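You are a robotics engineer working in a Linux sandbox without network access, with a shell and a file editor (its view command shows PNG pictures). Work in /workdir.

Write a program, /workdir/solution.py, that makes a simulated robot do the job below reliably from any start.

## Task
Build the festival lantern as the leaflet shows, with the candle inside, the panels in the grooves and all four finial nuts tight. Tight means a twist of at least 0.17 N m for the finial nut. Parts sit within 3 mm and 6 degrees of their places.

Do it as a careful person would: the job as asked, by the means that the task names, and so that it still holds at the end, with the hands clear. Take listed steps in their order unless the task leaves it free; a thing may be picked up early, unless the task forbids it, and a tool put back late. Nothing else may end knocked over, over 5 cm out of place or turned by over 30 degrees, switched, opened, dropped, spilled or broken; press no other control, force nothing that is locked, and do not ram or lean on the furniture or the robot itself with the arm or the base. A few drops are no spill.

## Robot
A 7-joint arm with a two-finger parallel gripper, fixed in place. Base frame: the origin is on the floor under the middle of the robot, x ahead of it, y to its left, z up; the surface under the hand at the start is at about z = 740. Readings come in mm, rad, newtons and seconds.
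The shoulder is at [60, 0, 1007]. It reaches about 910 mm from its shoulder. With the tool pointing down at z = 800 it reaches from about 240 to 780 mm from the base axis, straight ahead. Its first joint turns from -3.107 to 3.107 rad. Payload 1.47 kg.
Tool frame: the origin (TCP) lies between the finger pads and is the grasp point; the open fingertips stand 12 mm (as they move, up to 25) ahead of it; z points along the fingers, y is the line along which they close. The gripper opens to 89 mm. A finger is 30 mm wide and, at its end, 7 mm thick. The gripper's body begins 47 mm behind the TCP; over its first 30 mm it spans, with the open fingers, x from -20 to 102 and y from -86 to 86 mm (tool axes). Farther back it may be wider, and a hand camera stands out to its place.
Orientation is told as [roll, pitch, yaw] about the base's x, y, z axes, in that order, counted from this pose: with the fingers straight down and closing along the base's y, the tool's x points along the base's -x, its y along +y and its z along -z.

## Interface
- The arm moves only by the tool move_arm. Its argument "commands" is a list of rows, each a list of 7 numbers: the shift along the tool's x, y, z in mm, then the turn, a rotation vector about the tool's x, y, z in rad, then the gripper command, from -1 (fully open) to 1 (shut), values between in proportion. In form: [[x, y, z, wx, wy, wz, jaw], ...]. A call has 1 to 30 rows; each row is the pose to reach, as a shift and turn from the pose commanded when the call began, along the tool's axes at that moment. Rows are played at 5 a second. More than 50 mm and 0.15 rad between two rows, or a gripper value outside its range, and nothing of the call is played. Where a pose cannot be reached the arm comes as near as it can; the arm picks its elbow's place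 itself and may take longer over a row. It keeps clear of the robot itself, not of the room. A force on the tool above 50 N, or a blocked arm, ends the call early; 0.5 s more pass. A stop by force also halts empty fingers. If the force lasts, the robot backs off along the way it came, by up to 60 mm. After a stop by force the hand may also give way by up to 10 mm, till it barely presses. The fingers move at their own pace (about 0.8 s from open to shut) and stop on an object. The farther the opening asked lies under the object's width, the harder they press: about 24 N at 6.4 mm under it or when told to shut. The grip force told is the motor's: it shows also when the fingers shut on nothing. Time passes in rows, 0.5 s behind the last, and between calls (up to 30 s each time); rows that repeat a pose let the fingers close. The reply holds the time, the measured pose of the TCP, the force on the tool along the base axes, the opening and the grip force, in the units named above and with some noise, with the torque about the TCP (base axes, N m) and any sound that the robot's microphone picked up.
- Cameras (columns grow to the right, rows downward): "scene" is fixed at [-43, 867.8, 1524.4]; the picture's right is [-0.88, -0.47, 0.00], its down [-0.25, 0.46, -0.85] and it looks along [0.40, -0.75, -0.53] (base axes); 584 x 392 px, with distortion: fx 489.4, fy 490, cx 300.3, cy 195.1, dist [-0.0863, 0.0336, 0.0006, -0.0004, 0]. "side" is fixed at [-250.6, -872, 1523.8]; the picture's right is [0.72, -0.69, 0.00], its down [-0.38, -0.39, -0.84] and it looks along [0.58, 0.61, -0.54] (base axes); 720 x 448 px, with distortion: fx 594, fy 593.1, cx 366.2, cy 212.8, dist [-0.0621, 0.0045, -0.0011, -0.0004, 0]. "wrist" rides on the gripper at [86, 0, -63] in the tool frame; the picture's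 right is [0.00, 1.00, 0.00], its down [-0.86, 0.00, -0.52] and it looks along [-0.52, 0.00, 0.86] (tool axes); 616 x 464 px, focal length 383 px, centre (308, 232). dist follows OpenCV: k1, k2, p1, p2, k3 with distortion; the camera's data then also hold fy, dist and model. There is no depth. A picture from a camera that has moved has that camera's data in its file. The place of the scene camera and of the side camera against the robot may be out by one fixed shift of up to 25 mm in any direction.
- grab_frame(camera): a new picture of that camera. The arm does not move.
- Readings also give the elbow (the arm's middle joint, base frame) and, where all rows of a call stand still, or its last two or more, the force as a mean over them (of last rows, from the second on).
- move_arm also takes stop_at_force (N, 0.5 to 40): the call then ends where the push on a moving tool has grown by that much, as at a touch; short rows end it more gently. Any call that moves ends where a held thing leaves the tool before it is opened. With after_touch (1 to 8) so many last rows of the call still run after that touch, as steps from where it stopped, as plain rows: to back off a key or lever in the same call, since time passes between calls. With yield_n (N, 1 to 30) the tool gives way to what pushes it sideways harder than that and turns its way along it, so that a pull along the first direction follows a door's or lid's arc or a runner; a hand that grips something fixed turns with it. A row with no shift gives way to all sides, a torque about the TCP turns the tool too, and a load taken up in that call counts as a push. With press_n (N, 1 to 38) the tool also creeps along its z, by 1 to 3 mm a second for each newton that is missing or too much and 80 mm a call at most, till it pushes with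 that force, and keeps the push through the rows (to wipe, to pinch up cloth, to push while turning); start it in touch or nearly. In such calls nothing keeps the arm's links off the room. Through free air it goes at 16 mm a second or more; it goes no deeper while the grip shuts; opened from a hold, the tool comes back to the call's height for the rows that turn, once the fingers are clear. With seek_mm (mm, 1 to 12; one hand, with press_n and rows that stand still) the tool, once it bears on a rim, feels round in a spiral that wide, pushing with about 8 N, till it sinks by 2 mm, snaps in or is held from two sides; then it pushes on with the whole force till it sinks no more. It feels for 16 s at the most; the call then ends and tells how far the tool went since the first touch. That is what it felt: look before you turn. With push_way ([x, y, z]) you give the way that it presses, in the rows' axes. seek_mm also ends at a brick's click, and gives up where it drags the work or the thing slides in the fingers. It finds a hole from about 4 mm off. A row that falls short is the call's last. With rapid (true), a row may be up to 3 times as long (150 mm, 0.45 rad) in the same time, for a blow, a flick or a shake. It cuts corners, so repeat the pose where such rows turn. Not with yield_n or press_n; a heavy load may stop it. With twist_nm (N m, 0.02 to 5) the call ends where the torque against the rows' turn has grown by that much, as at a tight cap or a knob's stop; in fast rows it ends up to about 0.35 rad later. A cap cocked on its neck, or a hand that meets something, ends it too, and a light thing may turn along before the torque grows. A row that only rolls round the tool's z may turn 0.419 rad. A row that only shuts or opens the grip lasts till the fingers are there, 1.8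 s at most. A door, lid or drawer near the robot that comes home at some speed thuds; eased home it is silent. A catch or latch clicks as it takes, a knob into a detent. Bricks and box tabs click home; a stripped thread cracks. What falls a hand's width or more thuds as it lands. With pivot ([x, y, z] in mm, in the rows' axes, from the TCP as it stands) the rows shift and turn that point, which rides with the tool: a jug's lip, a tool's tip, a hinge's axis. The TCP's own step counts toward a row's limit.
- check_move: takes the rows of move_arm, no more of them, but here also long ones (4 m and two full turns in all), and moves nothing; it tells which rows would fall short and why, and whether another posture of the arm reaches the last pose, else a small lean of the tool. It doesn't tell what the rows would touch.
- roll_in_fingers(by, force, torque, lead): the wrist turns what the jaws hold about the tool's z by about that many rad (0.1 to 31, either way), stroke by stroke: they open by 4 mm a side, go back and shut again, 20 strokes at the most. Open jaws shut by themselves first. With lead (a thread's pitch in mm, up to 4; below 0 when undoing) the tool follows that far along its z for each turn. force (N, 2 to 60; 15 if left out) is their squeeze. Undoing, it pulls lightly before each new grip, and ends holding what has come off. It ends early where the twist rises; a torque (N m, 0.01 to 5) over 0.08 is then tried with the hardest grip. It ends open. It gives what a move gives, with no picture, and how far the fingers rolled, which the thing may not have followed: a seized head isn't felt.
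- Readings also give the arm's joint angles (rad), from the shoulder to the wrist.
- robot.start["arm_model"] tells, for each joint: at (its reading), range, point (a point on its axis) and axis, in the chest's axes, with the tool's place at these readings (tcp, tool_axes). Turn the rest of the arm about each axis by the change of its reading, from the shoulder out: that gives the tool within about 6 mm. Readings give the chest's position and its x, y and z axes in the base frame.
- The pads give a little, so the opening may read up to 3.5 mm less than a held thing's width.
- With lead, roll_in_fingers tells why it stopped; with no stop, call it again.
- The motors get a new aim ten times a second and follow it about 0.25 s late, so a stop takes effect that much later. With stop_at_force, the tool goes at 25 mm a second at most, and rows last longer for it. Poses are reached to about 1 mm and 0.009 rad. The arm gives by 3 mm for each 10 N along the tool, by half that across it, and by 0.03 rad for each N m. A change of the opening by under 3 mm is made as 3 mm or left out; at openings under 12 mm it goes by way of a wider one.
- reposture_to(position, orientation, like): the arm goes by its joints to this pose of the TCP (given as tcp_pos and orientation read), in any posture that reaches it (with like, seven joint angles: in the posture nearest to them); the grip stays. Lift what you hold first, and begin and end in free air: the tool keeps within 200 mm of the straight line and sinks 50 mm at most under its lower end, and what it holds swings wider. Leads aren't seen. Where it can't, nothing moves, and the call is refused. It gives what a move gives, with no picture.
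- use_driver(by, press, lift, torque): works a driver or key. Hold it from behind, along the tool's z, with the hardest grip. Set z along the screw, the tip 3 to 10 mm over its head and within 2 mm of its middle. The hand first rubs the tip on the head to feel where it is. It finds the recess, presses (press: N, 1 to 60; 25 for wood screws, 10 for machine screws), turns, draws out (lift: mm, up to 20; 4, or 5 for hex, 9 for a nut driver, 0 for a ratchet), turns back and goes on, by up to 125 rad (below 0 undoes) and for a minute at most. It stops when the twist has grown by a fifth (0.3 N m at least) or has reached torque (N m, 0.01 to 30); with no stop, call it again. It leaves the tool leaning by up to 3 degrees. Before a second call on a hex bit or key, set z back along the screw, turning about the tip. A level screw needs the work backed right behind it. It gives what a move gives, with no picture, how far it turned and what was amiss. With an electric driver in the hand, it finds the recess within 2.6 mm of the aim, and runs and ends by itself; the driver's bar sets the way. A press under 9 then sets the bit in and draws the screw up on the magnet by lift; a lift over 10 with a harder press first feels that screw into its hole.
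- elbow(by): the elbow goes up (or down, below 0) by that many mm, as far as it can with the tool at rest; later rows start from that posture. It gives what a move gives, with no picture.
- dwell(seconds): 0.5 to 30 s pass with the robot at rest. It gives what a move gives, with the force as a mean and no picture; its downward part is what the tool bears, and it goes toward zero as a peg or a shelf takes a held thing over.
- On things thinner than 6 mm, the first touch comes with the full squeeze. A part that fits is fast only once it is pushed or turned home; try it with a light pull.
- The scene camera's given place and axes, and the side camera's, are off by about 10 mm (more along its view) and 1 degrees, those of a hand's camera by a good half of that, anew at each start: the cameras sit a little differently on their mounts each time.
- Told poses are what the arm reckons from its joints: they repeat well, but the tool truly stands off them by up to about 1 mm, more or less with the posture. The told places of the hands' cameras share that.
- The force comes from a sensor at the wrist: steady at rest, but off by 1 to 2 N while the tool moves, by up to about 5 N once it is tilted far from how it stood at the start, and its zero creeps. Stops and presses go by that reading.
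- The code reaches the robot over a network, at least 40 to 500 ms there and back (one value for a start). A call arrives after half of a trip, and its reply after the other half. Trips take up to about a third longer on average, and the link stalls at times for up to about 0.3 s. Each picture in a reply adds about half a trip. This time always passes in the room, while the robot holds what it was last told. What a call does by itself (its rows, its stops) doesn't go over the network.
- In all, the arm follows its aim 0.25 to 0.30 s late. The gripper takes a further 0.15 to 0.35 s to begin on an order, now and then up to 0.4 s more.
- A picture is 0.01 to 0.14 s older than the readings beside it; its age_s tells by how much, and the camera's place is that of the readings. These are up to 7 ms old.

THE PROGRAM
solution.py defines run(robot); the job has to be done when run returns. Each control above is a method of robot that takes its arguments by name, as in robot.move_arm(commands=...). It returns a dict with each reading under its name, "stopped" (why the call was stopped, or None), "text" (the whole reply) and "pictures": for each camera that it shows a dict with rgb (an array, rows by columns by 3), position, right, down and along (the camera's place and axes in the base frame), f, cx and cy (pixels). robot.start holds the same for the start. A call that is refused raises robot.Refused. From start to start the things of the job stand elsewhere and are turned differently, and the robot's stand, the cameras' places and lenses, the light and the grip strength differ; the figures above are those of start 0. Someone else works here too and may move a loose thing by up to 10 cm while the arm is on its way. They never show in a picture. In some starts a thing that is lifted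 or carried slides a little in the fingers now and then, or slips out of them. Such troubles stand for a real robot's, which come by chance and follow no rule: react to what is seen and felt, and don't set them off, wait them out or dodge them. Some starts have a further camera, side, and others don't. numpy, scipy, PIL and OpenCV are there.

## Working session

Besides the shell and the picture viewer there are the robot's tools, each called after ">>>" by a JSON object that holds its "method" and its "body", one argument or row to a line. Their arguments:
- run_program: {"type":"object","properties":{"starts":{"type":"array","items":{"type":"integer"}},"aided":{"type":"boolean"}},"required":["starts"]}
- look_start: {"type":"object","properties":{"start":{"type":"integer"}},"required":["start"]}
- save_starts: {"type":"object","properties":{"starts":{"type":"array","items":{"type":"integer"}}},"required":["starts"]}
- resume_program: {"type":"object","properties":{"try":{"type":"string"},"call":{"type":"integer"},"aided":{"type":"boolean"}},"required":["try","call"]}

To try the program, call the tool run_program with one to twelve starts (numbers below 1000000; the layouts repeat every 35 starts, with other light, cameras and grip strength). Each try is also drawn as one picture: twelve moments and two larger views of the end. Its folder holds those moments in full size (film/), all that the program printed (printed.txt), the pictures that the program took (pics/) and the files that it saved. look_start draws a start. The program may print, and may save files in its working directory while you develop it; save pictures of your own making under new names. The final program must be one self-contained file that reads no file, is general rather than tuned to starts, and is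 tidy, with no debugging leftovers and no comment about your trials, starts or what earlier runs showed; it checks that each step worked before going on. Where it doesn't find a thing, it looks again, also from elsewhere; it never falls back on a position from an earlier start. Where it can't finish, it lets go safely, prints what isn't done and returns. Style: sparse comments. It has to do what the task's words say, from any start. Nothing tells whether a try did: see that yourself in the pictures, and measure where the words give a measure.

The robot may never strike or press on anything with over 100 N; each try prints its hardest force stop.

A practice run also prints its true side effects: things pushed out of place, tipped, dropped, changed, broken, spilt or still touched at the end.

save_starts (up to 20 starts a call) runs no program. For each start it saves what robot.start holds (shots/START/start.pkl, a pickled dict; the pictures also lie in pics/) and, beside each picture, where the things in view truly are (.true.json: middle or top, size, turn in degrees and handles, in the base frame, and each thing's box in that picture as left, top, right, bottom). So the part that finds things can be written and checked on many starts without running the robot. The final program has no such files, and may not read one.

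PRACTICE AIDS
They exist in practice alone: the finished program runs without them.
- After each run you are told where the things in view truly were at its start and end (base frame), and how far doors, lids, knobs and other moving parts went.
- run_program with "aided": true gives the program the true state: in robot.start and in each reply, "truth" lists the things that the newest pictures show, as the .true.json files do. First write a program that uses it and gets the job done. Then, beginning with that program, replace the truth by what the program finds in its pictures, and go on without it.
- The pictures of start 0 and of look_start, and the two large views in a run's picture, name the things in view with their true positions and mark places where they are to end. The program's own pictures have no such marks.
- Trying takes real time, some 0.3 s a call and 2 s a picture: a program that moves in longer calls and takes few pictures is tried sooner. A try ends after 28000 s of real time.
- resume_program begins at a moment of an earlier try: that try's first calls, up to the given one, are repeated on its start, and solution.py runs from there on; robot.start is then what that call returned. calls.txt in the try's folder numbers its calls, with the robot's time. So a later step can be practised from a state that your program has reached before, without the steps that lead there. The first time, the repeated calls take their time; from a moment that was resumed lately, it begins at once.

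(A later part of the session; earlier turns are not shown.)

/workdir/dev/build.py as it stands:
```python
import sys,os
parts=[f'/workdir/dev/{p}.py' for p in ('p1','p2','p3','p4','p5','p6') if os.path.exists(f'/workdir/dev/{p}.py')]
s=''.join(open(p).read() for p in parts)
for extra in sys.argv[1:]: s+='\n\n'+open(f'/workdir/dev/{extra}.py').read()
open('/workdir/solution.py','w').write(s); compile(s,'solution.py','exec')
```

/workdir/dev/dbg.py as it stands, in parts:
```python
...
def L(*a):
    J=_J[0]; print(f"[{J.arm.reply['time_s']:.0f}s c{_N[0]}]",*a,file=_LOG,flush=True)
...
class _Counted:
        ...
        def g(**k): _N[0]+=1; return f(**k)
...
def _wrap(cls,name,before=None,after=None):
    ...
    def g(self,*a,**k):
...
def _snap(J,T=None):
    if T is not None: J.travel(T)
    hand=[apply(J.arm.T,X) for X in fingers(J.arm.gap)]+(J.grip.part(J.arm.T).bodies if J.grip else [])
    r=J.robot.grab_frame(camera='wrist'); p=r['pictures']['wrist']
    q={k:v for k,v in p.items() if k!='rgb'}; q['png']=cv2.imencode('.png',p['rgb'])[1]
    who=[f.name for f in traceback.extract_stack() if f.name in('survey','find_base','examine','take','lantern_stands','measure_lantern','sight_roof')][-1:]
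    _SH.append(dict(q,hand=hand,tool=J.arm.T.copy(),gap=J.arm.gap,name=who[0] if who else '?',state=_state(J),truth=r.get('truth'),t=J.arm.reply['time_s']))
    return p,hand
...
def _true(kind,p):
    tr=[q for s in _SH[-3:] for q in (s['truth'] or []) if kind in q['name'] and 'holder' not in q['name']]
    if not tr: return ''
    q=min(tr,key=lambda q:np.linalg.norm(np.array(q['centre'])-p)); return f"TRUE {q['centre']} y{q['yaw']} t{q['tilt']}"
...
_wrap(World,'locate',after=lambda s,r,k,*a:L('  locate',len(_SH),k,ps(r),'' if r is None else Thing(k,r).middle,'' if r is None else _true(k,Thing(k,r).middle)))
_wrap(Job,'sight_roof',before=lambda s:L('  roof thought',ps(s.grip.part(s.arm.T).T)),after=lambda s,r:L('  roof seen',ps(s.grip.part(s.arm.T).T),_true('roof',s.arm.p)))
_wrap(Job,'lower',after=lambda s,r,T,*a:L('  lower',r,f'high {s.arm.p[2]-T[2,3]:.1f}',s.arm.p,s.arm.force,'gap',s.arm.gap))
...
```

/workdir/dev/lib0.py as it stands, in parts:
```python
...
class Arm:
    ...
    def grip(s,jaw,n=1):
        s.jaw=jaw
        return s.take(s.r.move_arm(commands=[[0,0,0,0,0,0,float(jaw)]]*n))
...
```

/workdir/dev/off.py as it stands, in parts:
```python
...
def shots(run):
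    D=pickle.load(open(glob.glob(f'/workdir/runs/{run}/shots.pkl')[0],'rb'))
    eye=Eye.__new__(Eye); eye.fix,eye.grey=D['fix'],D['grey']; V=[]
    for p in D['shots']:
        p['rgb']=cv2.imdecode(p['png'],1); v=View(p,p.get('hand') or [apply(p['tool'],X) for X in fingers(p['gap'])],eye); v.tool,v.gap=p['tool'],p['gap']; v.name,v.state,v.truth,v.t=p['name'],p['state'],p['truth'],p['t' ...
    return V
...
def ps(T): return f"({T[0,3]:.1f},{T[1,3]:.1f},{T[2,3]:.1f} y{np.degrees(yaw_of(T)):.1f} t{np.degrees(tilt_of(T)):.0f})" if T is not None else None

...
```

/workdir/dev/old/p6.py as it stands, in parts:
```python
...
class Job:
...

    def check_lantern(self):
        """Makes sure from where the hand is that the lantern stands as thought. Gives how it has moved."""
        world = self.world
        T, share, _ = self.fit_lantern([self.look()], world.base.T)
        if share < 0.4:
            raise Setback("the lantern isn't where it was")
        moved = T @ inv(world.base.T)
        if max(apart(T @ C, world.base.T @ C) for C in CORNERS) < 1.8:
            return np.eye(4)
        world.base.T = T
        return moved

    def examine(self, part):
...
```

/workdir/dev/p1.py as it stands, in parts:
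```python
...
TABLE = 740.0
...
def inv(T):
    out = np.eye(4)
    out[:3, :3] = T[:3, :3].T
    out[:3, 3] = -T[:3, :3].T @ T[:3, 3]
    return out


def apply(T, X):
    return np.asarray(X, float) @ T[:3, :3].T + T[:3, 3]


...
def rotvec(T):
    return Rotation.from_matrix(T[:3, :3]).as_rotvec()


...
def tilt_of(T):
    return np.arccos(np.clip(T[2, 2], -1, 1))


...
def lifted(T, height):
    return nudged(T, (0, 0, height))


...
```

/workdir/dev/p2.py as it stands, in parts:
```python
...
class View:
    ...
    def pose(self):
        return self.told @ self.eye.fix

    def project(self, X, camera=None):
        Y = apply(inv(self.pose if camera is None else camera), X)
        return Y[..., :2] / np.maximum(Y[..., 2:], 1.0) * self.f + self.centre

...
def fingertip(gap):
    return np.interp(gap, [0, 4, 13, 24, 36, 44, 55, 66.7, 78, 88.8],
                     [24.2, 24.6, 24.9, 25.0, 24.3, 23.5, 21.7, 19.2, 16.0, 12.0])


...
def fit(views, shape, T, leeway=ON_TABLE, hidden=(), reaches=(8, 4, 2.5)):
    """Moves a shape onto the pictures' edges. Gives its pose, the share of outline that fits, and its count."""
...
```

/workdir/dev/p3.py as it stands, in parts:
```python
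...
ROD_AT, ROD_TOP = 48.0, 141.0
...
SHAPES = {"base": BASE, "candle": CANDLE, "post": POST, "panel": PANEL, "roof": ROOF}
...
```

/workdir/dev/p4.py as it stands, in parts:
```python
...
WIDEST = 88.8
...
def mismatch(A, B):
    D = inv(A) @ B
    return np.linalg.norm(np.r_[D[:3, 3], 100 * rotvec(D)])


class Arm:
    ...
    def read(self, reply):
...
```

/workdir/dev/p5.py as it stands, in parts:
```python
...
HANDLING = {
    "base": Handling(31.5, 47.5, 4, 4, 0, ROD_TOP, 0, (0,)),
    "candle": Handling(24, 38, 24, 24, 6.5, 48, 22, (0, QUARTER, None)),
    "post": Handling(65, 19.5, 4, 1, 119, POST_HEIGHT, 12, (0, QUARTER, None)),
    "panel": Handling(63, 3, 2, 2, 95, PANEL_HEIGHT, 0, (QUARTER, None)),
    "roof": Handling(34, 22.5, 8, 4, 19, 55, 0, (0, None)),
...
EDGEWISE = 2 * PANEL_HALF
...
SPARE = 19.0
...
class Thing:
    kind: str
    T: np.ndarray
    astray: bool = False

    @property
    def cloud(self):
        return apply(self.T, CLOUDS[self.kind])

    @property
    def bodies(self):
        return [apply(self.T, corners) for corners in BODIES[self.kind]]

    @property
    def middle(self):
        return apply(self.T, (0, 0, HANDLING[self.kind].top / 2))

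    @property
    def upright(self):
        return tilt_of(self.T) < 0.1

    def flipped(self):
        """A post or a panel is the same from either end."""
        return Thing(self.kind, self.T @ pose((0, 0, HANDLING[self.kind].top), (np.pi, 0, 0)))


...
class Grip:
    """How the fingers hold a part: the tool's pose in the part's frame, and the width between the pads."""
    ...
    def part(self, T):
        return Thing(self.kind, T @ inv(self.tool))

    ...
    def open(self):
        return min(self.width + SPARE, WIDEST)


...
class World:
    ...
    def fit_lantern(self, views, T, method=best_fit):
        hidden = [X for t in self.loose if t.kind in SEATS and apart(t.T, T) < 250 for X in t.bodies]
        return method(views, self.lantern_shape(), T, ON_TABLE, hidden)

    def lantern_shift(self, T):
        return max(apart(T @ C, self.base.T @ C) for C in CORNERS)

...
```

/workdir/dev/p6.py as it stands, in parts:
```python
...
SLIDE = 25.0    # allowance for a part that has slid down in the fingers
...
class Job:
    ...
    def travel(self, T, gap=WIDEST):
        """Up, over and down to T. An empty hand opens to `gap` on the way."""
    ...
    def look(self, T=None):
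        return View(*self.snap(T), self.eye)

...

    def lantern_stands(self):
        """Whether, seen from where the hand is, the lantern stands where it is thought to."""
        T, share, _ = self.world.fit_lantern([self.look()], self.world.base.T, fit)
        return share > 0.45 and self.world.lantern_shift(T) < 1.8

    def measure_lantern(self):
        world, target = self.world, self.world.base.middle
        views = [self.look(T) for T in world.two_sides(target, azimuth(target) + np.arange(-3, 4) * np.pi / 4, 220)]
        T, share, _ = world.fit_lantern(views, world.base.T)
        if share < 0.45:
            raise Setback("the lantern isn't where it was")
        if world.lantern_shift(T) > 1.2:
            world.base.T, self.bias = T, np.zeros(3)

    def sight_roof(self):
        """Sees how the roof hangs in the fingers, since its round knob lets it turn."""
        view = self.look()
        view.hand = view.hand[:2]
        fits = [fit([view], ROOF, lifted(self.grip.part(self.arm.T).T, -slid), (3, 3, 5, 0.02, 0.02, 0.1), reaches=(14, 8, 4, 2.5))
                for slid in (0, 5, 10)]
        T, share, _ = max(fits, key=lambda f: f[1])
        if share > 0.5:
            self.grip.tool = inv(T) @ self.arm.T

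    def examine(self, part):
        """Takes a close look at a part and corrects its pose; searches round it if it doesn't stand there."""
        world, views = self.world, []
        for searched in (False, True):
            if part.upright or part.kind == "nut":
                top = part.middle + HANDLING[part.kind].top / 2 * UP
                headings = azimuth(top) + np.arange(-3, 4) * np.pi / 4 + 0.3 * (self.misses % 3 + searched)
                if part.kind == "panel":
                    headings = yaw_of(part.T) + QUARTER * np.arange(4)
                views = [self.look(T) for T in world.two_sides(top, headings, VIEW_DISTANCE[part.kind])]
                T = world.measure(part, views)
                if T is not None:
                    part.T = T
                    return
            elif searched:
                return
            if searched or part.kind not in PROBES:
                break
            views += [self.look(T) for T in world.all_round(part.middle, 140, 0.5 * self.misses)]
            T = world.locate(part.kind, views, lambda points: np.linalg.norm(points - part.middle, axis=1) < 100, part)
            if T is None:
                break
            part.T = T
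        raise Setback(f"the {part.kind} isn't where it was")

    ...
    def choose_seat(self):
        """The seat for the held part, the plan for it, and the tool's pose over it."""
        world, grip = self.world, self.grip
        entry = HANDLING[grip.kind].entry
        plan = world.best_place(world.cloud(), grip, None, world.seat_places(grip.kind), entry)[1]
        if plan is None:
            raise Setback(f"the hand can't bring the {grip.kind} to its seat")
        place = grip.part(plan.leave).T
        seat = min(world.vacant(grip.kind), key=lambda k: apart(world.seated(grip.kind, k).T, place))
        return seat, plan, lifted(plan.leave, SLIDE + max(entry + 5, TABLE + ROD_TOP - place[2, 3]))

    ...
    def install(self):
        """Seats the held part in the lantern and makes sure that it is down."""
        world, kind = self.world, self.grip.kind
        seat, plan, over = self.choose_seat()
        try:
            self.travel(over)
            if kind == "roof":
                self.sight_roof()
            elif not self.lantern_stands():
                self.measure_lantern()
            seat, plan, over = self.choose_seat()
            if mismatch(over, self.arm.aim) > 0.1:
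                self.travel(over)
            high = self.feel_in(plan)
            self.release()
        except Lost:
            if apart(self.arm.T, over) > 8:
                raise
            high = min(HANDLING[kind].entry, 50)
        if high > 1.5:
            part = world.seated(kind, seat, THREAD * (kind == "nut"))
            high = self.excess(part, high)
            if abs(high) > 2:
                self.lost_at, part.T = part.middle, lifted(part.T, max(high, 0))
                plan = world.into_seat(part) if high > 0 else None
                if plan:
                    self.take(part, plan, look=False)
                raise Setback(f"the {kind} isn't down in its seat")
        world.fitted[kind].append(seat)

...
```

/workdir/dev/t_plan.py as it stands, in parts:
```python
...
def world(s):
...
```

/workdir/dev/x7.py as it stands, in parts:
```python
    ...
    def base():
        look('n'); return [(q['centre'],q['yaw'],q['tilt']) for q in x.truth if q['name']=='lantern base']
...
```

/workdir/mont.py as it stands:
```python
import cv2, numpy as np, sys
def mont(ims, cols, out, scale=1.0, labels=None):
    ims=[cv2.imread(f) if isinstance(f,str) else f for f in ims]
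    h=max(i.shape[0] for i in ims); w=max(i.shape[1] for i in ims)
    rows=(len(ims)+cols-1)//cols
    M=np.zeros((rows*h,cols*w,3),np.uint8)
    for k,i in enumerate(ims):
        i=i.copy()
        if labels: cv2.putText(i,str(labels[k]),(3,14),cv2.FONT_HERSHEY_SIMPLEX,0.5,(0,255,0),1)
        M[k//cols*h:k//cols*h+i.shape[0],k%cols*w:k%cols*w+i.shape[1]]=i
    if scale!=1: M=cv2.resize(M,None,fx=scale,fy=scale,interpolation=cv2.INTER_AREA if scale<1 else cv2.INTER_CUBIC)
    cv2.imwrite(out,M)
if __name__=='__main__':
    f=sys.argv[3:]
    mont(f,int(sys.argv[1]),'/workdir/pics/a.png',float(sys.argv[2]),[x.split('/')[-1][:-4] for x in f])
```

>>> {"method": "run_program", "body": {
  "starts": [16,15],
  "aided": true
}}

```text
start 16: the program ran to its end; ended at 1384 s after 705 calls; force stops 0; side effects: none; picture: runs/026_start16/film.png
truly, at the start (base frame, mm): lantern base middle [272.0, 389.0, 810.0], turned 61.0 degrees; electric candle middle [335.0, 234.0, 774.0], turned 12.0 degrees; lantern roof middle [210.0, 641.0, 767.0], turned -68.0 degrees; grooved post middle [99.0, 551.0, 802.0], turned -51.0 degrees; grooved post middle [143.0, 497.0, 802.0], turned 39.0 degrees; grooved post middle [45.0, 506.0, 802.0], turned 129.0 degrees; grooved post middle [89.0, 452.0, 802.0], turned -141.0 degrees; lantern panel middle [456.0, 209.0, 799.0], turned -43.0 degrees; lantern panel middle [490.0, 246.0, 799.0], turned -43.0 degrees; lantern panel middle [524.0, 283.0, 799.0], turned -43.0 degrees; lantern panel middle [558.0, 320.0, 799.0], turned -43.0 degrees; finial nut middle [625.0, 331.0, 752.0], turned -58.0 degrees; finial nut middle [453.0, 116.0, 752.0], turned -159.0 degrees; finial nut middle [509.0, 437.0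, 752.0], turned 2.0 degrees; finial nut middle [729.0, 214.0, 752.0], turned -73.0 degrees; post holder middle [94.0, 501.0, 755.0], turned -51.0 degrees
truly, at the end (base frame, mm): lantern base middle [272.0, 389.0, 810.0], turned 61.0 degrees; electric candle middle [272.0, 389.0, 796.0], turned 27.0 degrees; lantern roof middle [210.0, 642.0, 767.0], turned -68.0 degrees; grooved post middle [291.0, 324.0, 812.0], turned 60.0 degrees; grooved post middle [207.0, 371.0, 812.0], turned 63.0 degrees; grooved post middle [254.0, 455.0, 812.0], turned -119.0 degrees; grooved post middle [338.0, 408.0, 812.0], turned 151.0 degrees; lantern panel middle [249.0, 347.0, 814.0], turned 151.0 degrees; lantern panel middle [296.0, 431.0, 814.0], turned 150.0 degrees; lantern panel middle [314.0, 367.0, 814.0], turned -119.0 degrees; lantern panel middle [230.0, 414.0, 814.0], turned 61.0 degrees; finial nut middle [625.0, 331.0, 752.0], turned -58.0 degrees; finial nut middle [453.0, 116.0, 752.0], turned -159.0 degrees; finial nut middle [509.0, 437.0, 752.0], turned 2.0 degrees; finial nut middle [729.0, 214.0, 752.0], turned -73.0 degrees; panel holder middle [505.0, 262.0, 753.0], turned -42.0 degrees
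Setback: the post has left the fingers
Setback: the panel has left the fingers
Setback: the panel has left the fingers
Setback: the panel isn't down in its seat
Setback: the panel has left the fingers
END {'candle': 1, 'post': 4, 'panel': 4, 'roof': 0, 'nut': 0} tight 0 1384s real 1509s cpu 77

start 15: the program ran to its end; ended at 1543 s after 809 calls; force stops 0; side effects: lantern nut0 was dropped, not set down; lantern nut1 was dropped, not set down; lantern roof was dropped, not set down; picture: runs/026_start15/film.png
truly, at the start (base frame, mm): lantern base middle [467.0, 316.0, 810.0], turned -94.0 degrees; electric candle middle [555.0, 488.0, 774.0], turned -155.0 degrees; lantern roof middle [431.0, 649.0, 767.0], turned -43.0 degrees; grooved post middle [266.0, 600.0, 802.0], turned -50.0 degrees; grooved post middle [311.0, 546.0, 802.0], turned 40.0 degrees; grooved post middle [213.0, 555.0, 802.0], turned 130.0 degrees; grooved post middle [257.0, 501.0, 802.0], turned -140.0 degrees; lantern panel middle [604.0, 169.0, 799.0], turned -43.0 degrees; lantern panel middle [638.0, 206.0, 799.0], turned -43.0 degrees; lantern panel middle [672.0, 243.0, 799.0], turned -43.0 degrees; lantern panel middle [706.0, 279.0, 799.0], turned -43.0 degrees; finial nut middle [810.0, 116.0, 752.0], turned 151.0 degrees; finial nut middle [715.0, 52.0, 752.0], turned 106.0 degrees; finial nut middle [817.0, 321.0, 752.0], turned -100.0 degrees; finial nut middle [605.0, 79.0, 752.0], turned -50.0 degrees; panel holder middle [656.0, 225.0, 753.0], turned -43.0 degrees
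truly, at the end (base frame, mm): lantern base middle [467.0, 316.0, 810.0], turned -94.0 degrees; electric candle middle [467.0, 316.0, 796.0], turned 156.0 degrees; lantern roof middle [467.0, 316.0, 889.0], turned -94.0 degrees; grooved post middle [415.0, 272.0, 812.0], turned -4.0 degrees; grooved post middle [519.0, 360.0, 812.0], turned 176.0 degrees; grooved post middle [511.0, 265.0, 812.0], turned 85.0 degrees; grooved post middle [423.0, 367.0, 812.0], turned -94.0 degrees; lantern panel middle [515.0, 312.0, 814.0], turned 86.0 degrees; lantern panel middle [471.0, 364.0, 814.0], turned -4.0 degrees; lantern panel middle [419.0, 320.0, 814.0], turned 86.0 degrees; lantern panel middle [463.0, 268.0, 814.0], turned -4.0 degrees; finial nut middle [484.0, 413.0, 730.0], turned 116.0 degrees; finial nut middle [511.0, 264.0, 886.0], turned -175.0 degrees; finial nut middle [416.0, 271.0, 886.0], turned -91.0 degrees; finial nut middle [518.0, 360.0, 886.0], turned -121.0 degrees; post holder middle [262.0, 550.0, 755.0], turned -50.0 degrees
Setback: the roof has left the fingers
Setback: the nut has left the fingers
Setback: the nut has left the fingers
Setback: the nut has left the fingers
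Setback: a move was stopped in row 18: the force on the tool changed by as much as was asked; the commanded pose now lies on the row's line, as far along as the tool got
Setback: the nut has left the fingers
Setback: no nut is to be seen
Setback: no nut is to be seen
Setback: no nut is to be seen
END {'candle': 1, 'post': 4, 'panel': 4, 'roof': 1, 'nut': 3} tight 3 1543s real 1904s cpu 119
```

```bash
cd /workdir; F() { grep -v -E "recheck|  lantern|locate|drift" runs/$1/log.txt | sed -E 's/ TRUE/ T/; s/ (leaflet|post rack|nut board|panel rack)\([-0-9,]*\)//g' | cut -c1-175; }; F 026_start16 | grep -B12 -A14 "isn't down"; echo; F 026_start15 | grep -B7 -A8 "a move was"
```

```text
[988s c496]   lower True high 94.3 [245.9 405.8 943.2] [0.6 0.5 0.8] gap 82.8
[992s c499]   lower True high 94.9 [245.5 404.6 943.8] [0.9 0.7 0.6] gap 82.8
[996s c502]   lower True high 94.7 [246.  403.6 943.6] [0.9 0.2 0.8] gap 82.8
[999s c505]   lower True high 94.7 [247.3 403.4 943.6] [0.8 0.5 0.7] gap 82.8
[1003s c508]   lower True high 94.5 [248.7 404.4 943.4] [1.2 0.9 0.4] gap 82.8
[1007s c511]   lower True high 94.4 [248.7 405.6 943.3] [1.  0.6 1.5] gap 82.8
[1010s c514]   lower True high 94.4 [247.8 406.5 943.3] [0.7 0.5 0.1] gap 82.8
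[1014s c517]   lower True high 93.9 [246.5 406.7 942.8] [ 1.   0.2 -0.1] gap 82.8
[1019s c520]   lower False high 56.4 [245.3 407.  905.3] [0.7 1.9 0.3] gap 82.8
[1019s c520] in 56.4 bias [-0.3  1.7  0. ]
[1041s c527]   lower False high -8.9 [230.3 414.1 876.3] [0.9 0.3 0.1] gap 0.0
[1042s c528] excess -inf
[1042s c528] !! SETBACK in install the panel isn't down in its seat (230.2,414.0,888.3 y60.7 t180) gap 0.0
[1093s c562] survey 119 base (272.7,388.9,740.0 y60.6 t0) roof(212,642) panel(556,316) nut(506,435) nut(623,330) nut(728,213) nut(452,117) panel*(203,525)
[1108s c568] examine 121 panel (555.2,317.4,752.0 y138.1 t0) [555.2 317.4 799. ] T [555.0, 318.0, 799.0] y-42.0 t0
[1122s c575] take panel (555.2,317.4,831.5 y-41.9 t180) leave (230.9,412.5,846.5 y60.6 t180) early 0 gap 2.9 grip 25.1
[1142s c581]   lower True high -0.1 [230.6 413.8 846.4] [ 0.8  0.2 -0.1] gap 2.9
[1142s c581] in -0.1 bias [-0.3  1.7  0. ]
[1165s c596] examine 127 panel (202.6,525.6,743.3 y-44.5 t88) [235.6 559.1 744.7] T [236.0, 559.0, 746.0] y-45.0 t88
[1183s c602] take panel (209.7,531.4,759.1 y46.1 t169) leave (-53.2,564.9,757.1 y69.5 t168) early 1 gap 82.8 grip 27.2
[1193s c605]   lower True high 0.4 [-53.3 565.6 757.5] [0.9 0.3 0.1] gap 82.8
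[1195s c607] set down (-23.5,644.0,741.5 y-20.5 t90)
[1213s c620] examine 132 panel (-55.9,557.9,741.5 y159.6 t90) [-39.5 602.  741.5] T [-40.0, 601.0, 741.0] y-20.0 t90
[1234s c627] take panel (-51.7,569.3,759.4 y69.6 t150) leave (330.1,356.5,848.9 y-29.4 t120) early 56 gap 82.8 grip 27.4
[1237s c628] stop: stopped in row 12: the held thing left the tool; the commanded pose is now the measured one
[1237s c628] DROP ('panel', 3) 0.45 [147.9 537.4 866.4]
[1244s c631] !! SETBACK in advance the panel has left the fingers (127.3,522.6,896.6 y33.8 t172) gap 88.7

[996s c511] in 0.7 bias [0. 0. 0.]
[1012s c521] examine 113 nut (810.1,116.3,739.7 y0.0 t0) [810.1 116.3 751.7] T [810.0, 116.0, 752.0] y151.0 t0
[1029s c529] take nut (809.2,116.1,769.4 y15.0 t170) leave (415.0,270.9,903.4 y41.1 t170) early 0 gap 23.2 grip 28.8
[1034s c530] DROP ('nut', 2) 0.85 [463.7 217.6 921. ]
[1040s c533] !! SETBACK in advance the nut has left the fingers (463.3,217.0,938.6 y37.1 t170) gap 38.9
[1084s c567] survey 125 base (466.8,316.1,740.0 y86.1 t0) nut(815,321) nut(416,231)
[1105s c574] examine 127 nut (405.2,224.5,752.5 y122.1 t90) [415.3 230.9 752.5] T [416.0, 230.0, 752.0] y-61.0 t90
[1130s c579] !! SETBACK in take a move was stopped in row 18: the force on the tool changed by as much as was asked; the commanded pose now li (414.1,228.0,772.8 y-89.8 t160) 
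[1179s c614] survey 139 base (466.8,316.1,740.0 y86.1 t0) nut(815,321) nut(416,228)
[1195s c621] examine 141 nut (817.3,321.2,739.8 y0.0 t0) [817.3 321.2 751.8] T [817.0, 321.0, 752.0] y-100.0 t0
[1213s c629] take nut (814.4,319.6,771.5 y30.0 t150) leave (413.2,269.3,905.4 y41.1 t150) early 0 gap 23.5 grip 28.3
[1227s c634]   lower True high 0.5 [413.3 269.5 905.9] [0.7 0.5 0.5] gap 23.5
[1227s c634] in 0.5 bias [0. 0. 0.]
[1243s c643] examine 145 nut (405.8,224.1,751.5 y120.0 t90) [416.2 230.1 751.5] T [416.0, 230.0, 752.0] y-61.0 t90
[1270s c650] take nut (414.9,218.1,767.5 y90.0 t120) leave (461.5,518.5,768.0 y-38.8 t120) early 0 gap 24.8 grip 28.2
[1290s c655]   lower True high 0.1 [461.8 518.8 768.1] [ 0.4  0.4 -3. ] gap 24.3
```

```bash
cd /workdir && F() { grep -v -E "recheck|locate|drift" runs/$1/log.txt | sed -E 's/ TRUE/ T/; s/ (leaflet|post rack|nut board|panel rack)\([-0-9,]*\)//g' | cut -c1-165; }; F 026_start16 | awk '/DROP/{f=1} f' | grep -v survey | awk '{ if ($3=="lower") {n++; if (n>3) next} else n=0; print}' | grep -B3 -A5 "gap 8[23].*grip" | head -70
```

```text
[485s c244] !! SETBACK in advance the panel has left the fingers (389.9,242.3,874.6 y5.7 t180) gap 18.1
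[514s c267]   lantern 60 (272.8,389.2,740.0 y60.5 t0) d0.4 share 0.91/347
[557s c291] examine 68 panel (378.6,239.4,741.5 y-167.2 t90) [368.2 285.3 741.5] T [368.0, 285.0, 741.0] y13.0 t90
[577s c297] take panel (366.2,294.0,756.0 y-77.2 t170) leave (372.6,155.1,756.0 y-34.9 t170) early 2 gap 82.8 grip 28.0
[586s c300]   lower True high 1.5 [372.9 155.2 757.5] [0.3 0.4 0.4] gap 82.8
[589s c302] set down (418.6,123.1,741.5 y-124.9 t90)
[605s c315] examine 73 panel (342.8,175.9,741.5 y55.4 t90) [381.5 149.2 741.5] T [381.0, 150.0, 741.0] y55.0 t90
[628s c322] take panel (352.7,169.0,759.4 y-34.6 t150) leave (257.9,362.7,848.9 y60.6 t120) early 56 gap 82.8 grip 27.6
[637s c326]   lantern 75 (272.7,388.9,740.0 y60.6 t0) d0.0 share 0.00/0
[652s c332]   lantern 77 (272.6,388.7,740.0 y60.6 t0) d0.3 share 0.92/180
[662s c336]   lower True high 94.7 [257.4 363.2 943.6] [0.9 0.9 0.4] gap 82.8
[666s c339]   lower True high 94.5 [259.  362.6 943.4] [1.2 0.7 0.5] gap 82.8
[671s c342]   lower False high 55.7 [258.7 364.1 904.6] [ 0.7  0.9 -0.9] gap 82.8
--
[775s c392] !! SETBACK in advance the panel has left the fingers (459.9,330.9,876.6 y-18.5 t180) gap 18.1
[803s c415]   lantern 91 (272.7,389.6,740.0 y60.6 t0) d0.7 share 0.88/325
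[850s c440] examine 99 panel (457.3,384.3,741.5 y-100.1 t90) [411.  392.6 741.5] T [412.0, 392.0, 741.0] y80.0 t90
[871s c446] take panel (372.9,399.4,757.9 y-10.1 t160) leave (344.4,179.9,757.9 y128.9 t160) early 2 gap 82.8 grip 28.2
[887s c450]   lower True high 1.3 [344.7 180.1 759.2] [0.6 0.  0.1] gap 82.8
[890s c452] set down (290.5,246.6,741.5 y38.9 t90)
[909s c465] examine 104 panel (348.9,174.4,741.5 y-141.4 t90) [319.6 211.2 741.5] T [320.0, 211.0, 741.0] y-141.0 t90
[930s c472] take panel (341.4,183.9,759.4 y-51.4 t150) leave (246.5,403.7,848.9 y150.6 t120) early 56 gap 82.8 grip 27.5
[943s c476]   lantern 106 (272.0,390.2,740.0 y60.9 t0) d1.8 share 0.88/98
[964s c483]   lantern 108 (272.8,389.0,740.0 y60.5 t0) d0.3 share 0.78/419
[977s c487]   lower True high 94.5 [247.1 404.2 943.4] [0.7 0.4 0.8] gap 82.8
[981s c490]   lower True high 95.0 [247.7 404.4 943.9] [0.8 0.4 1.1] gap 82.8
[985s c493]   lower True high 94.4 [247.6 405.5 943.3] [0.7 0.3 0.9] gap 82.8
--
[1142s c581]   lower True high -0.1 [230.6 413.8 846.4] [ 0.8  0.2 -0.1] gap 2.9
[1142s c581] in -0.1 bias [-0.3  1.7  0. ]
[1165s c596] examine 127 panel (202.6,525.6,743.3 y-44.5 t88) [235.6 559.1 744.7] T [236.0, 559.0, 746.0] y-45.0 t88
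[1183s c602] take panel (209.7,531.4,759.1 y46.1 t169) leave (-53.2,564.9,757.1 y69.5 t168) early 1 gap 82.8 grip 27.2
[1193s c605]   lower True high 0.4 [-53.3 565.6 757.5] [0.9 0.3 0.1] gap 82.8
[1195s c607] set down (-23.5,644.0,741.5 y-20.5 t90)
[1213s c620] examine 132 panel (-55.9,557.9,741.5 y159.6 t90) [-39.5 602.  741.5] T [-40.0, 601.0, 741.0] y-20.0 t90
[1234s c627] take panel (-51.7,569.3,759.4 y69.6 t150) leave (330.1,356.5,848.9 y-29.4 t120) early 56 gap 82.8 grip 27.4
[1237s c628] stop: stopped in row 12: the held thing left the tool; the commanded pose is now the measured one
[1237s c628] DROP ('panel', 3) 0.45 [147.9 537.4 866.4]
[1244s c631] !! SETBACK in advance the panel has left the fingers (127.3,522.6,896.6 y33.8 t172) gap 88.7
[1269s c652]   lantern 140 (272.8,389.4,740.0 y60.7 t0) d0.7 share 0.98/347
[1312s c676] examine 148 panel (169.8,583.9,746.1 y120.2 t72) [131.2 561.5 760.9] T [131.0, 562.0, 761.0] y-60.0 t108
[1330s c682] take panel (101.7,544.4,778.9 y30.2 t170) leave (320.1,362.2,852.1 y-29.4 t118) early 53 gap 82.8 grip 27.9
[1336s c685]   lantern 150 (269.9,390.5,740.0 y59.9 t0) d3.8 share 0.67/62
[1349s c691]   lantern 152 (272.5,388.8,740.0 y60.6 t0) d0.2 share 0.89/133
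[1363s c695]   lower False high 52.4 [319.1 363.6 904.5] [ 0.8 -1.  -0.3] gap 82.8
[1363s c695] in 52.4 bias [-0.3  1.7  0. ]
[1379s c702]   lower True high 0.2 [314.1 367.2 885.4] [ 0.6 -0.5  1.1] gap 0.0
```

```bash
cd /workdir && cat > /tmp/t.py <<'EOF'
exec(open("/workdir/dev/off.py").read())
V=shots('026_start16'); ims=[]
for n in (74,105,149):
    v=V[n]; k,tool,w=v.state['grip']; g=Grip(k,tool,w); P=g.part(v.tool); im=v.rgb[...,::-1].copy()
    for z in (0,47,92.5):
        uv=v.project(apply(P.T,[[-41,0,z],[41,0,z]])).astype(int); cv2.circle(im,tuple(uv[0].tolist()),3,(0,255,0),-1); cv2.circle(im,tuple(uv[1].tolist()),3,(0,255,0),-1)
    ims.append(im); print(n,v.name,ps(P.T),P.middle,[(q['centre'],q['yaw'],q['tilt']) for q in v.truth if 'panel' in q['name'] and q['centre'][2]>880])
cv2.imwrite('/tmp/m.png',np.hstack(ims))
EOF
python3 /tmp/t.py
```

```text
74 lantern_stands (249.2,346.5,906.2 y150.5 t0) [249.06 346.67 953.15] [([248.0, 346.0, 954.0], 150.0, 0)]
105 lantern_stands (230.2,412.1,906.4 y60.4 t0) [230.26 412.25 953.42] [([227.0, 415.0, 954.0], 60.0, 5)]
149 lantern_stands (314.1,364.9,906.1 y60.7 t0) [314.1  364.9  953.12] [([315.0, 365.0, 953.0], -119.0, 180)]
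```

View /tmp/m.png

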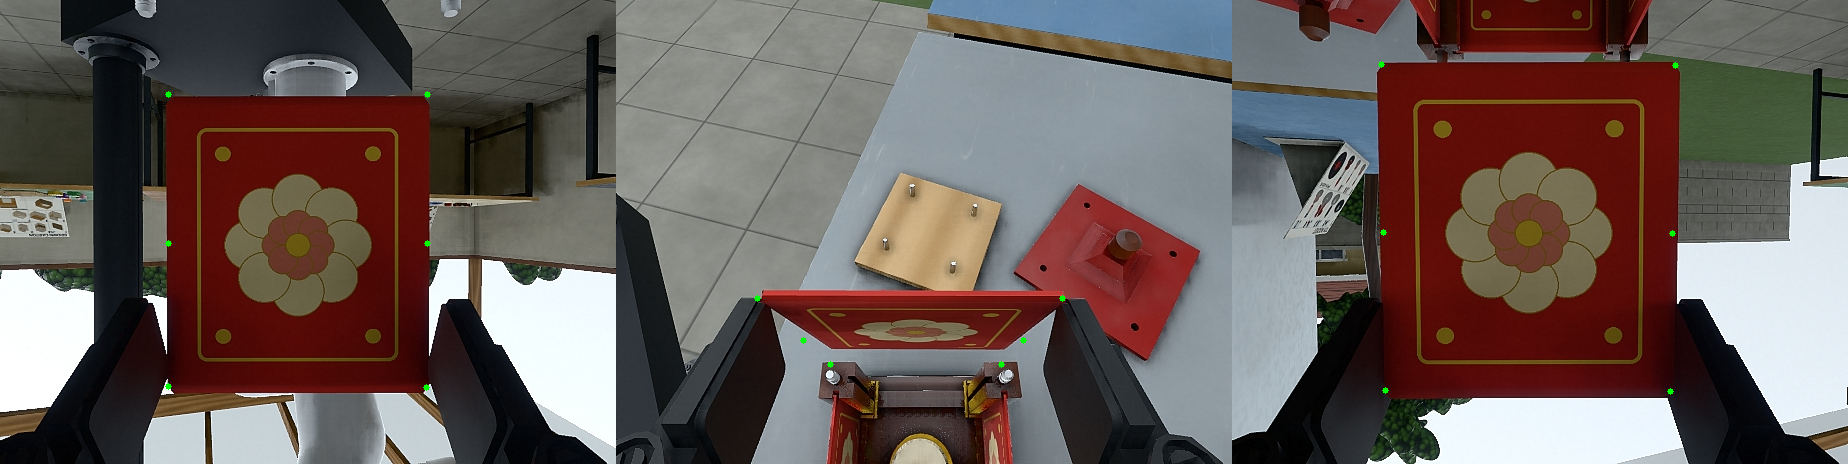

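```bash
cd /workdir && python3 - <<'EOF'
def rep(a,b):
    global s
    assert s.count(a)==1,a
    s=s.replace(a,b)
p='dev/p5.py'; s=open(p).read()
rep('''    @property
    def open(self):
        return min(self.width + SPARE, WIDEST)
''','''    @property
    def open(self):
        return min(self.width + SPARE, WIDEST)

    def sight(self, view, T):
        """Sees how a part hangs that can turn between the pads: the roof by its knob, a panel by its edges."""
        pads = T @ pose((0, 0, fingertip(self.width) - 6))
        part = self.part(T).T
        shape = [(apply(inv(pads) @ part, corners), material) for corners, material in SHAPES[self.kind]]
        leeway, turns = ((3, 3, 5, 0.02, 0.02, 0.1), [0]) if self.kind == "roof" else ((0, 0, 5, 0.1, 0.1, 0.1), (0, -0.1, 0.1, -0.2, 0.2))
        fits = [fit([view], shape, lifted(pads @ pose(w=(0, turn, 0)), -slid), leeway, reaches=(14, 8, 4, 2.5))
                for slid in (0, 5, 10) for turn in turns]
        seen, share, _ = max(fits, key=lambda f: f[1] * f[2])
        if share > 0.5:
            self.tool = inv(seen @ inv(pads) @ part) @ T
        return share
''')
open(p,'w').write(s)
EOF
cat > /tmp/t.py <<'EOF'
exec(open("/workdir/dev/off.py").read())
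for run in sorted(glob.glob('/workdir/runs/02[0-6]*/shots.pkl')):
    run=run.split('/')[-2]
    try: V=shots(run)
    except Exception as e: continue
    for n,v in enumerate(V):
        if v.name in('lantern_stands','sight_roof') and v.state.get('grip') and (v.state['grip'][2]>80 or v.state['grip'][0]=='roof'):
            g=Grip(*v.state['grip']); P=g.part(v.tool); v.hand=v.hand[:2]; sh=g.sight(v,v.tool); Q=g.part(v.tool)
            q=min((q for q in v.truth or [] if g.kind in q['name'] and 'holder' not in q['name']),key=lambda q:np.linalg.norm(q['centre']-P.middle),default=None)
            print(run,n,g.kind,f't{180-np.degrees(tilt_of(v.tool)):.0f} {sh:.2f}','foot moved',apply(inv(P.T),Q.T[:3,3]).round(1),'rot',np.degrees(rotvec(inv(P.T)@Q.T)).round(1),'err',q and (P.middle-q['centre']).round(1),'->',q and (Q.middle-q['centre']).round(1),q and q['tilt'])
EOF
python3 /tmp/t.py
```

```text
021_start9 49 panel t20 0.67 foot moved [ 1.1  0.4 -0.5] rot [ 0.3 -0.7 -0.6] err [ 0.7 -0.4  0. ] -> [ 0.4  0.  -0.5] 0
022_start0 68 roof t0 0.89 foot moved [-0.5 -0.1 -0.6] rot [-0.2 -0.2 -0.1] err [0.9 0.1 0.3] -> [ 0.4 -0.1 -0.3] 0
022_start4 130 roof t10 0.93 foot moved [-0.2  0.2 -1. ] rot [ 0.2 -0.4 -0.1] err [ 0.3 -0.1 -0.2] -> [-0.1 -0.3 -1.2] 0
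022_start5 84 roof t0 0.93 foot moved [-1.   0.2 -0.9] rot [ 0.1  0.1 -0.2] err [0.  0.3 0.6] -> [-0.9 -0.  -0.3] 0
022_start9 49 panel t20 0.95 foot moved [ 0.1 -3.2  1.3] rot [-2.2 -0.1  0.2] err [-0.2  0.5 -0.2] -> [1.2 0.9 1.1] 3
022_start9 55 roof t10 0.89 foot moved [-0.2 -0.1 -1.7] rot [-0.1 -0.   0.2] err [0.9 0.8 1. ] -> [ 0.8  0.7 -0.7] 0
023_start3 141 panel t0 0.83 foot moved [ 0.2 -2.5  1.6] rot [-1.8 -0.1 -0.4] err [-0.2 -0.3  0.3] -> [ 0.9 -0.4  1.8] 2
025_start14 78 panel t43 0.81 foot moved [-0.2 -1.   3. ] rot [-0.7  0.2 -0.2] err [ 1.1  0.3 -0.1] -> [0.9 0.  2.9] 0
025_start7 378 panel t30 0.87 foot moved [ 0.5 -0.6 -0.4] rot [-0.4 -0.3  0.3] err [-0.2  0.6  2.2] -> [-0.2  0.3  1.8] 180
026_start15 68 roof t0 0.90 foot moved [-0.  -0.3 -0.6] rot [0.1 0.1 0. ] err [ 0.2 -0.2  0.6] -> [ 0.2 -0.5  0. ] 0
026_start16 74 panel t60 0.84 foot moved [ 0.2 -0.3  1.2] rot [-0.2 -0.2  0.2] err [ 1.1  0.7 -0.8] -> [1.1 0.8 0.4] 0
026_start16 105 panel t60 0.74 foot moved [-0.2  7.8  7.1] rot [5.8 0.1 0. ] err [ 3.3 -2.7 -0.6] -> [ 0.6 -1.3  6.3] 5
026_start16 149 panel t62 0.84 foot moved [ 0.2 -1.3  0.5] rot [-0.9 -0.1  0.4] err [-0.9 -0.1  0.1] -> [-0.4 -0.3  0.6] 180
```

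```bash
cd /workdir && python3 - <<'EOF'
def rep(a,b):
    global s
    assert s.count(a)==1,a
    s=s.replace(a,b)
p='dev/p5.py'; s=open(p).read()
rep('''            self.tool = inv(seen @ inv(pads) @ part) @ T
        return share
''','''            self.tool = inv(seen @ inv(pads) @ part) @ T
''')
rep('''        pads = T @ pose((0, 0, fingertip(self.width) - 6))
        part = self.part(T).T
''','''        pads, part = T @ pose((0, 0, fingertip(self.width) - 6)), self.part(T).T
        view.hand = view.hand[:2]
''')
open(p,'w').write(s)
p='dev/p6.py'; s=open(p).read()
rep(s[s.index("    def lantern_stands(self):"):s.index("    def measure_lantern(self):")],'''    def check_lantern(self):
        """Measures the lantern anew unless, seen from where the hand is, it stands where it is thought to."""
        if self.grip.kind != "roof":
            T, share, _ = self.world.fit_lantern([self.look()], self.world.base.T, fit)
            if share < 0.45 or self.world.lantern_shift(T) > 1.8:
                self.measure_lantern()

    def check_hang(self):
        if self.grip.kind == "roof" or self.grip.width == EDGEWISE:
            self.grip.sight(self.look(), self.arm.T)

''')
rep(s[s.index("    def sight_roof(self):"):s.index("    def examine(self, part):")],'')
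rep('''            if kind == "roof":
                self.sight_roof()
            elif not self.lantern_stands():
                self.measure_lantern()
            seat, plan, over = self.choose_seat()
            if mismatch(over, self.arm.aim) > 0.1:
                self.travel(over)
''','''            for check in (self.check_lantern, self.check_hang):
                check()
                seat, plan, over = self.choose_seat()
                if mismatch(over, self.arm.aim) > 0.1:
                    self.travel(over)
''')
rep('''        return seat, plan, lifted(plan.leave, SLIDE + max(entry + 5, TABLE + ROD_TOP - place[2, 3]))''','''        slide = min(SLIDE, HANDLING[grip.kind].top / 2)
        return seat, plan, lifted(plan.leave, slide + max(entry + 5, TABLE + ROD_TOP - place[2, 3]))''')
open(p,'w').write(s)
p='dev/dbg.py'; s=open(p).read()
rep("'lantern_stands','measure_lantern','sight_roof'","'check_lantern','measure_lantern','check_hang'")
i=s.index("_wrap(Job,'sight_roof'"); j=s.index("\n",i)
s=s[:i]+"_wrap(Grip,'sight',before=lambda s,v,T:L('  thought',ps(s.part(T).T)),after=lambda s,r,v,T:L('  seen',ps(s.part(T).T),_true(s.kind,T[:3,3])))"+s[j:]
open(p,'w').write(s)
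EOF
cat > dev/c1.py <<'EOF'
CAP=6000; MISS=5
EOF
python3 dev/build.py dbg c1
```

```text
(no output)
```

>>> {"method": "run_program", "body": {
  "starts": [9,68],
  "aided": true
}}

```text
start 9: the program ran to its end; ended at 1668 s after 574 calls; force stops 0; side effects: none; picture: runs/027_start9/film.png
truly, at the start (base frame, mm): lantern base middle [550.0, 464.0, 810.0], turned -72.0 degrees; electric candle middle [357.0, 364.0, 774.0], turned 21.0 degrees; lantern roof middle [402.0, 643.0, 767.0], turned -172.0 degrees; grooved post middle [256.0, 562.0, 802.0], turned -70.0 degrees; grooved post middle [280.0, 496.0, 802.0], turned 20.0 degrees; grooved post middle [190.0, 538.0, 802.0], turned 110.0 degrees; grooved post middle [214.0, 472.0, 802.0], turned -160.0 degrees; lantern panel middle [599.0, 282.0, 799.0], turned -55.0 degrees; lantern panel middle [640.0, 311.0, 799.0], turned -55.0 degrees; lantern panel middle [680.0, 340.0, 799.0], turned -55.0 degrees; lantern panel middle [721.0, 369.0, 799.0], turned -55.0 degrees; finial nut middle [462.0, 277.0, 752.0], turned 56.0 degrees; finial nut middle [569.0, 97.0, 752.0], turned -35.0 degrees; finial nut middle [743.0, 180.0, 752.0], turned 165.0 degrees; finial nut middle [793.0, 270.0, 752.0], turned -26.0 degrees; post holder middle [235.0, 517.0, 755.0], turned -70.0 degrees
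truly, at the end (base frame, mm): lantern base middle [489.0, 416.0, 810.0], turned -72.0 degrees; electric candle middle [490.0, 416.0, 796.0], turned -37.0 degrees; lantern roof middle [490.0, 417.0, 889.0], turned -162.0 degrees; grooved post middle [429.0, 448.0, 812.0], turned -72.0 degrees; grooved post middle [521.0, 476.0, 812.0], turned -162.0 degrees; grooved post middle [458.0, 356.0, 812.0], turned 17.0 degrees; grooved post middle [550.0, 385.0, 812.0], turned 107.0 degrees; lantern panel middle [535.0, 431.0, 814.0], turned 107.0 degrees; lantern panel middle [476.0, 462.0, 814.0], turned 17.0 degrees; lantern panel middle [444.0, 402.0, 814.0], turned 108.0 degrees; lantern panel middle [505.0, 370.0, 814.0], turned 18.0 degrees; finial nut middle [550.0, 385.0, 880.0], turned 74.0 degrees; finial nut middle [521.0, 476.0, 880.0], turned -12.0 degrees; finial nut middle [458.0, 356.0, 880.0], turned -38.0 degrees; finial nut middle [429.0, 447.0, 880.0], turned 39.0 degrees; post holder middle [235.0, 517.0, 755.0], turned -70.0 degrees
Setback: the roof has moved
END {'candle': 1, 'post': 4, 'panel': 4, 'roof': 1, 'nut': 4} tight 4 1668s real 2707s cpu 45

start 68: the program ran to its end; ended at 1742 s after 612 calls; force stops 0; side effects: none; picture: runs/027_start68/film.png
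truly, at the start (base frame, mm): lantern base middle [404.0, 315.0, 810.0], turned 161.0 degrees; electric candle middle [692.0, 385.0, 774.0], turned -99.0 degrees; lantern roof middle [410.0, 649.0, 767.0], turned -23.0 degrees; grooved post middle [247.0, 565.0, 802.0], turned -65.0 degrees; grooved post middle [277.0, 502.0, 802.0], turned 25.0 degrees; grooved post middle [184.0, 535.0, 802.0], turned 115.0 degrees; grooved post middle [213.0, 472.0, 802.0], turned -155.0 degrees; lantern panel middle [560.0, 206.0, 799.0], turned -36.0 degrees; lantern panel middle [590.0, 247.0, 799.0], turned -36.0 degrees; lantern panel middle [619.0, 287.0, 799.0], turned -36.0 degrees; lantern panel middle [648.0, 328.0, 799.0], turned -36.0 degrees; finial nut middle [635.0, 21.0, 752.0], turned 142.0 degrees; finial nut middle [706.0, 187.0, 750.0], turned 3.0 degrees; finial nut middle [829.0, 268.0, 752.0], turned 144.0 degrees; finial nut middle [872.0, 171.0, 752.0], turned 67.0 degrees; panel holder middle [605.0, 268.0, 753.0], turned -36.0 degrees
truly, at the end (base frame, mm): lantern base middle [403.0, 314.0, 810.0], turned 162.0 degrees; electric candle middle [403.0, 315.0, 796.0], turned -57.0 degrees; lantern roof middle [403.0, 315.0, 889.0], turned -18.0 degrees; grooved post middle [342.0, 283.0, 812.0], turned -18.0 degrees; grooved post middle [463.0, 345.0, 812.0], turned 162.0 degrees; grooved post middle [433.0, 254.0, 812.0], turned 71.0 degrees; grooved post middle [372.0, 375.0, 812.0], turned -109.0 degrees; lantern panel middle [418.0, 359.0, 814.0], turned -18.0 degrees; lantern panel middle [448.0, 299.0, 814.0], turned 72.0 degrees; lantern panel middle [388.0, 269.0, 814.0], turned -18.0 degrees; lantern panel middle [358.0, 329.0, 814.0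], turned 72.0 degrees; finial nut middle [463.0, 345.0, 880.0], turned 129.0 degrees; finial nut middle [342.0, 284.0, 880.0], turned 128.0 degrees; finial nut middle [433.0, 254.0, 880.0], turned 158.0 degrees; finial nut middle [372.0, 375.0, 880.0], turned 127.0 degrees; post holder middle [230.0, 518.0, 755.0], turned -65.0 degrees
Setback: the post doesn't go in
END {'candle': 1, 'post': 4, 'panel': 4, 'roof': 1, 'nut': 4} tight 4 1742s real 2783s cpu 58
```

```bash
cd /workdir; F() { grep -v -E "recheck|locate|drift" runs/$1/log.txt | sed -E 's/ TRUE/ T/; s/ (leaflet|post rack|nut board|panel rack)\([-0-9,]*\)//g' | cut -c1-150; }; F 027_start68 | grep -B24 -A14 "doesn't go" | awk '{ if ($3=="lower") {n++; if (n>4) next} else n=0; print}'; for r in 027_start9 027_start68; do echo; grep -E "roll|excess" runs/$r/log.txt | sed -E 's/\[[0-9.]+, [0-9.]+, ([0-9.]+)\]/\1/; s/stopped after //' | cut -c1-110| tail -30; done; ls runs/027_start9
```

```text
[93s c52]   lower True high 1.1 [403.6 314.8 803.3] [ 0.   0.1 -0.1] gap 38.0
[93s c52] in 1.1 bias [0. 0. 0.]
[105s c61] examine 17 post (213.1,472.9,752.0 y-155.7 t0) [213.1 472.9 802. ] T [213.0, 472.0, 802.0] y-155.0 t0
[119s c68] take post (213.1,472.9,834.0 y24.3 t180) leave (373.5,376.4,844.0 y71.4 t180) early 0 gap 20.0 grip 24.3
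[124s c71]   lantern 19 (403.8,315.6,740.0 y71.5 t0) d0.1 share 0.97/257
[130s c73]   lower True high 117.9 [373.7 376.7 961.9] [-0.8  0.1 -0.5] gap 20.0
[133s c76]   lower True high 118.8 [375.1 376.  962.8] [-0.1  0.1  0.6] gap 20.0
[136s c79]   lower True high 118.5 [373.7 377.6 962.5] [-0.3 -0.1  0.2] gap 20.0
[140s c82]   lower True high 118.1 [373.  377.7 962.1] [ 0.3 -0.2 -0.1] gap 20.0
[192s c128] !! SETBACK in feel_in the post doesn't go in (375.5,374.6,965.3 y71.3 t180) gap 20.0
[201s c131]   lower True high -0.8 [530.6 480.4 821.2] [-0.3 -0.1  0.8] gap 20.0
[203s c133] set down (530.0,480.0,740.0 y-134.4 t0)
[230s c156]   lantern 26 (404.0,315.6,740.0 y71.5 t0) d0.3 share 0.96/497
[244s c168] survey 30 base (403.7,315.6,740.0 y71.4 t0) roof(410,648) post(184,536) post(276,502) post(247,565) panel(649,331) panel(620,290) panel(59
[261s c174] examine 32 post (528.7,479.0,740.0 y-133.3 t0) [528.7 479.  790. ] T [529.0, 478.0, 790.0] y-134.0 t0
[274s c181] take post (528.7,479.0,822.0 y46.7 t180) leave (373.5,376.4,844.0 y71.4 t180) early 0 gap 20.5 grip 23.8
[278s c184]   lantern 34 (403.7,315.7,740.0 y71.4 t0) d0.2 share 0.97/257
[290s c187]   lower True high 0.0 [373.8 376.7 844. ] [ 0.  -0.2  0.9] gap 20.0
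[290s c187] in 0.0 bias [0. 0. 0.]
[302s c196] examine 36 post (276.5,502.4,752.0 y24.3 t0) [276.5 502.4 802. ] T [277.0, 502.0, 802.0] y25.0 t0
[317s c203] take post (276.5,502.4,834.0 y-65.7 t180) leave (464.5,345.8,844.0 y71.4 t180) early 0 gap 20.0 grip 23.6
[324s c206]   lantern 38 (404.1,315.9,740.0 y71.2 t0) d0.8 share 0.81/157
[328s c208]   lower True high 118.5 [464.6 346.  962.5] [-0.4 -0.2  0.3] gap 20.0
[332s c211]   lower True high 118.1 [465.5 345.5 962.1] [-0.6 -0.5  1.4] gap 20.0

[526s c271] excess 0.7
[770s c384] roll 17.994 898.3 None None
[838s c387] roll 17.994 895.4 None None
[859s c390] roll 1.868 895.4 the twist at the wrist rose to the torque asked for None
[876s c393] roll 0.297 896.2 the twist at the wrist rose to the torque asked for None
[887s c400] excess 0.2
[991s c424] roll 17.994 899.7 None None
[1061s c427] roll 17.994 895.8 None None
[1083s c430] roll 2.094 895.9 the twist at the wrist rose to the torque asked for None
[1100s c433] roll 0.192 896.4 the twist at the wrist rose to the torque asked for None
[1110s c440] excess 0.2
[1310s c512] roll 17.994 898.5 None None
[1379s c515] roll 17.994 896.3 None None
[1401s c518] roll 1.745 896.0 the twist at the wrist rose to the torque asked for None
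[1417s c521] roll 0.175 895.9 the twist at the wrist rose to the torque asked for None
[1427s c528] excess 0.0
[1547s c556] roll 17.977 898.7 None None
[1616s c559] roll 17.977 897.5 None None
[1637s c562] roll 1.501 897.5 the twist at the wrist rose to the torque asked for None
[1653s c565] roll 0.367 895.7 the twist at the wrist rose to the torque asked for None
[1664s c572] excess 0.1

[771s c409] roll 17.994 899.4 None None
[840s c412] roll 17.994 896.5 None None
[861s c415] roll 1.501 895.5 the twist at the wrist rose to the torque asked for None
[872s c418] roll 1.501 895.4 None None
[891s c421] roll 0.367 896.5 the twist at the wrist rose to the torque asked for None
[902s c428] excess -0.8
[1111s c495] roll 17.994 899.5 None None
[1180s c498] roll 17.994 896.8 None None
[1201s c501] roll 1.518 897.0 the twist at the wrist rose to the torque asked for None
[1222s c504] roll 1.501 895.8 None None
[1240s c507] roll 0.367 896.0 the twist at the wrist rose to the torque asked for None
[1251s c514] excess -0.3
[1363s c541] roll 17.994 898.3 None None
[1432s c544] roll 17.994 896.2 None None
[1455s c547] roll 2.007 895.6 the twist at the wrist rose to the torque asked for None
[1473s c550] roll 0.367 895.2 the twist at the wrist rose to the torque asked for None
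[1483s c557] excess -0.6
[1623s c594] roll 17.994 899.3 None None
[1691s c597] roll 17.994 896.8 None None
[1712s c600] roll 1.833 898.4 the twist at the wrist rose to the torque asked for None
[1728s c603] roll 0.367 896.6 the twist at the wrist rose to the torque asked for None
[1739s c610] excess -0.7
calls.txt
film
film.png
log.txt
pics
printed.txt
shots.pkl
solution.py
states.pkl
```

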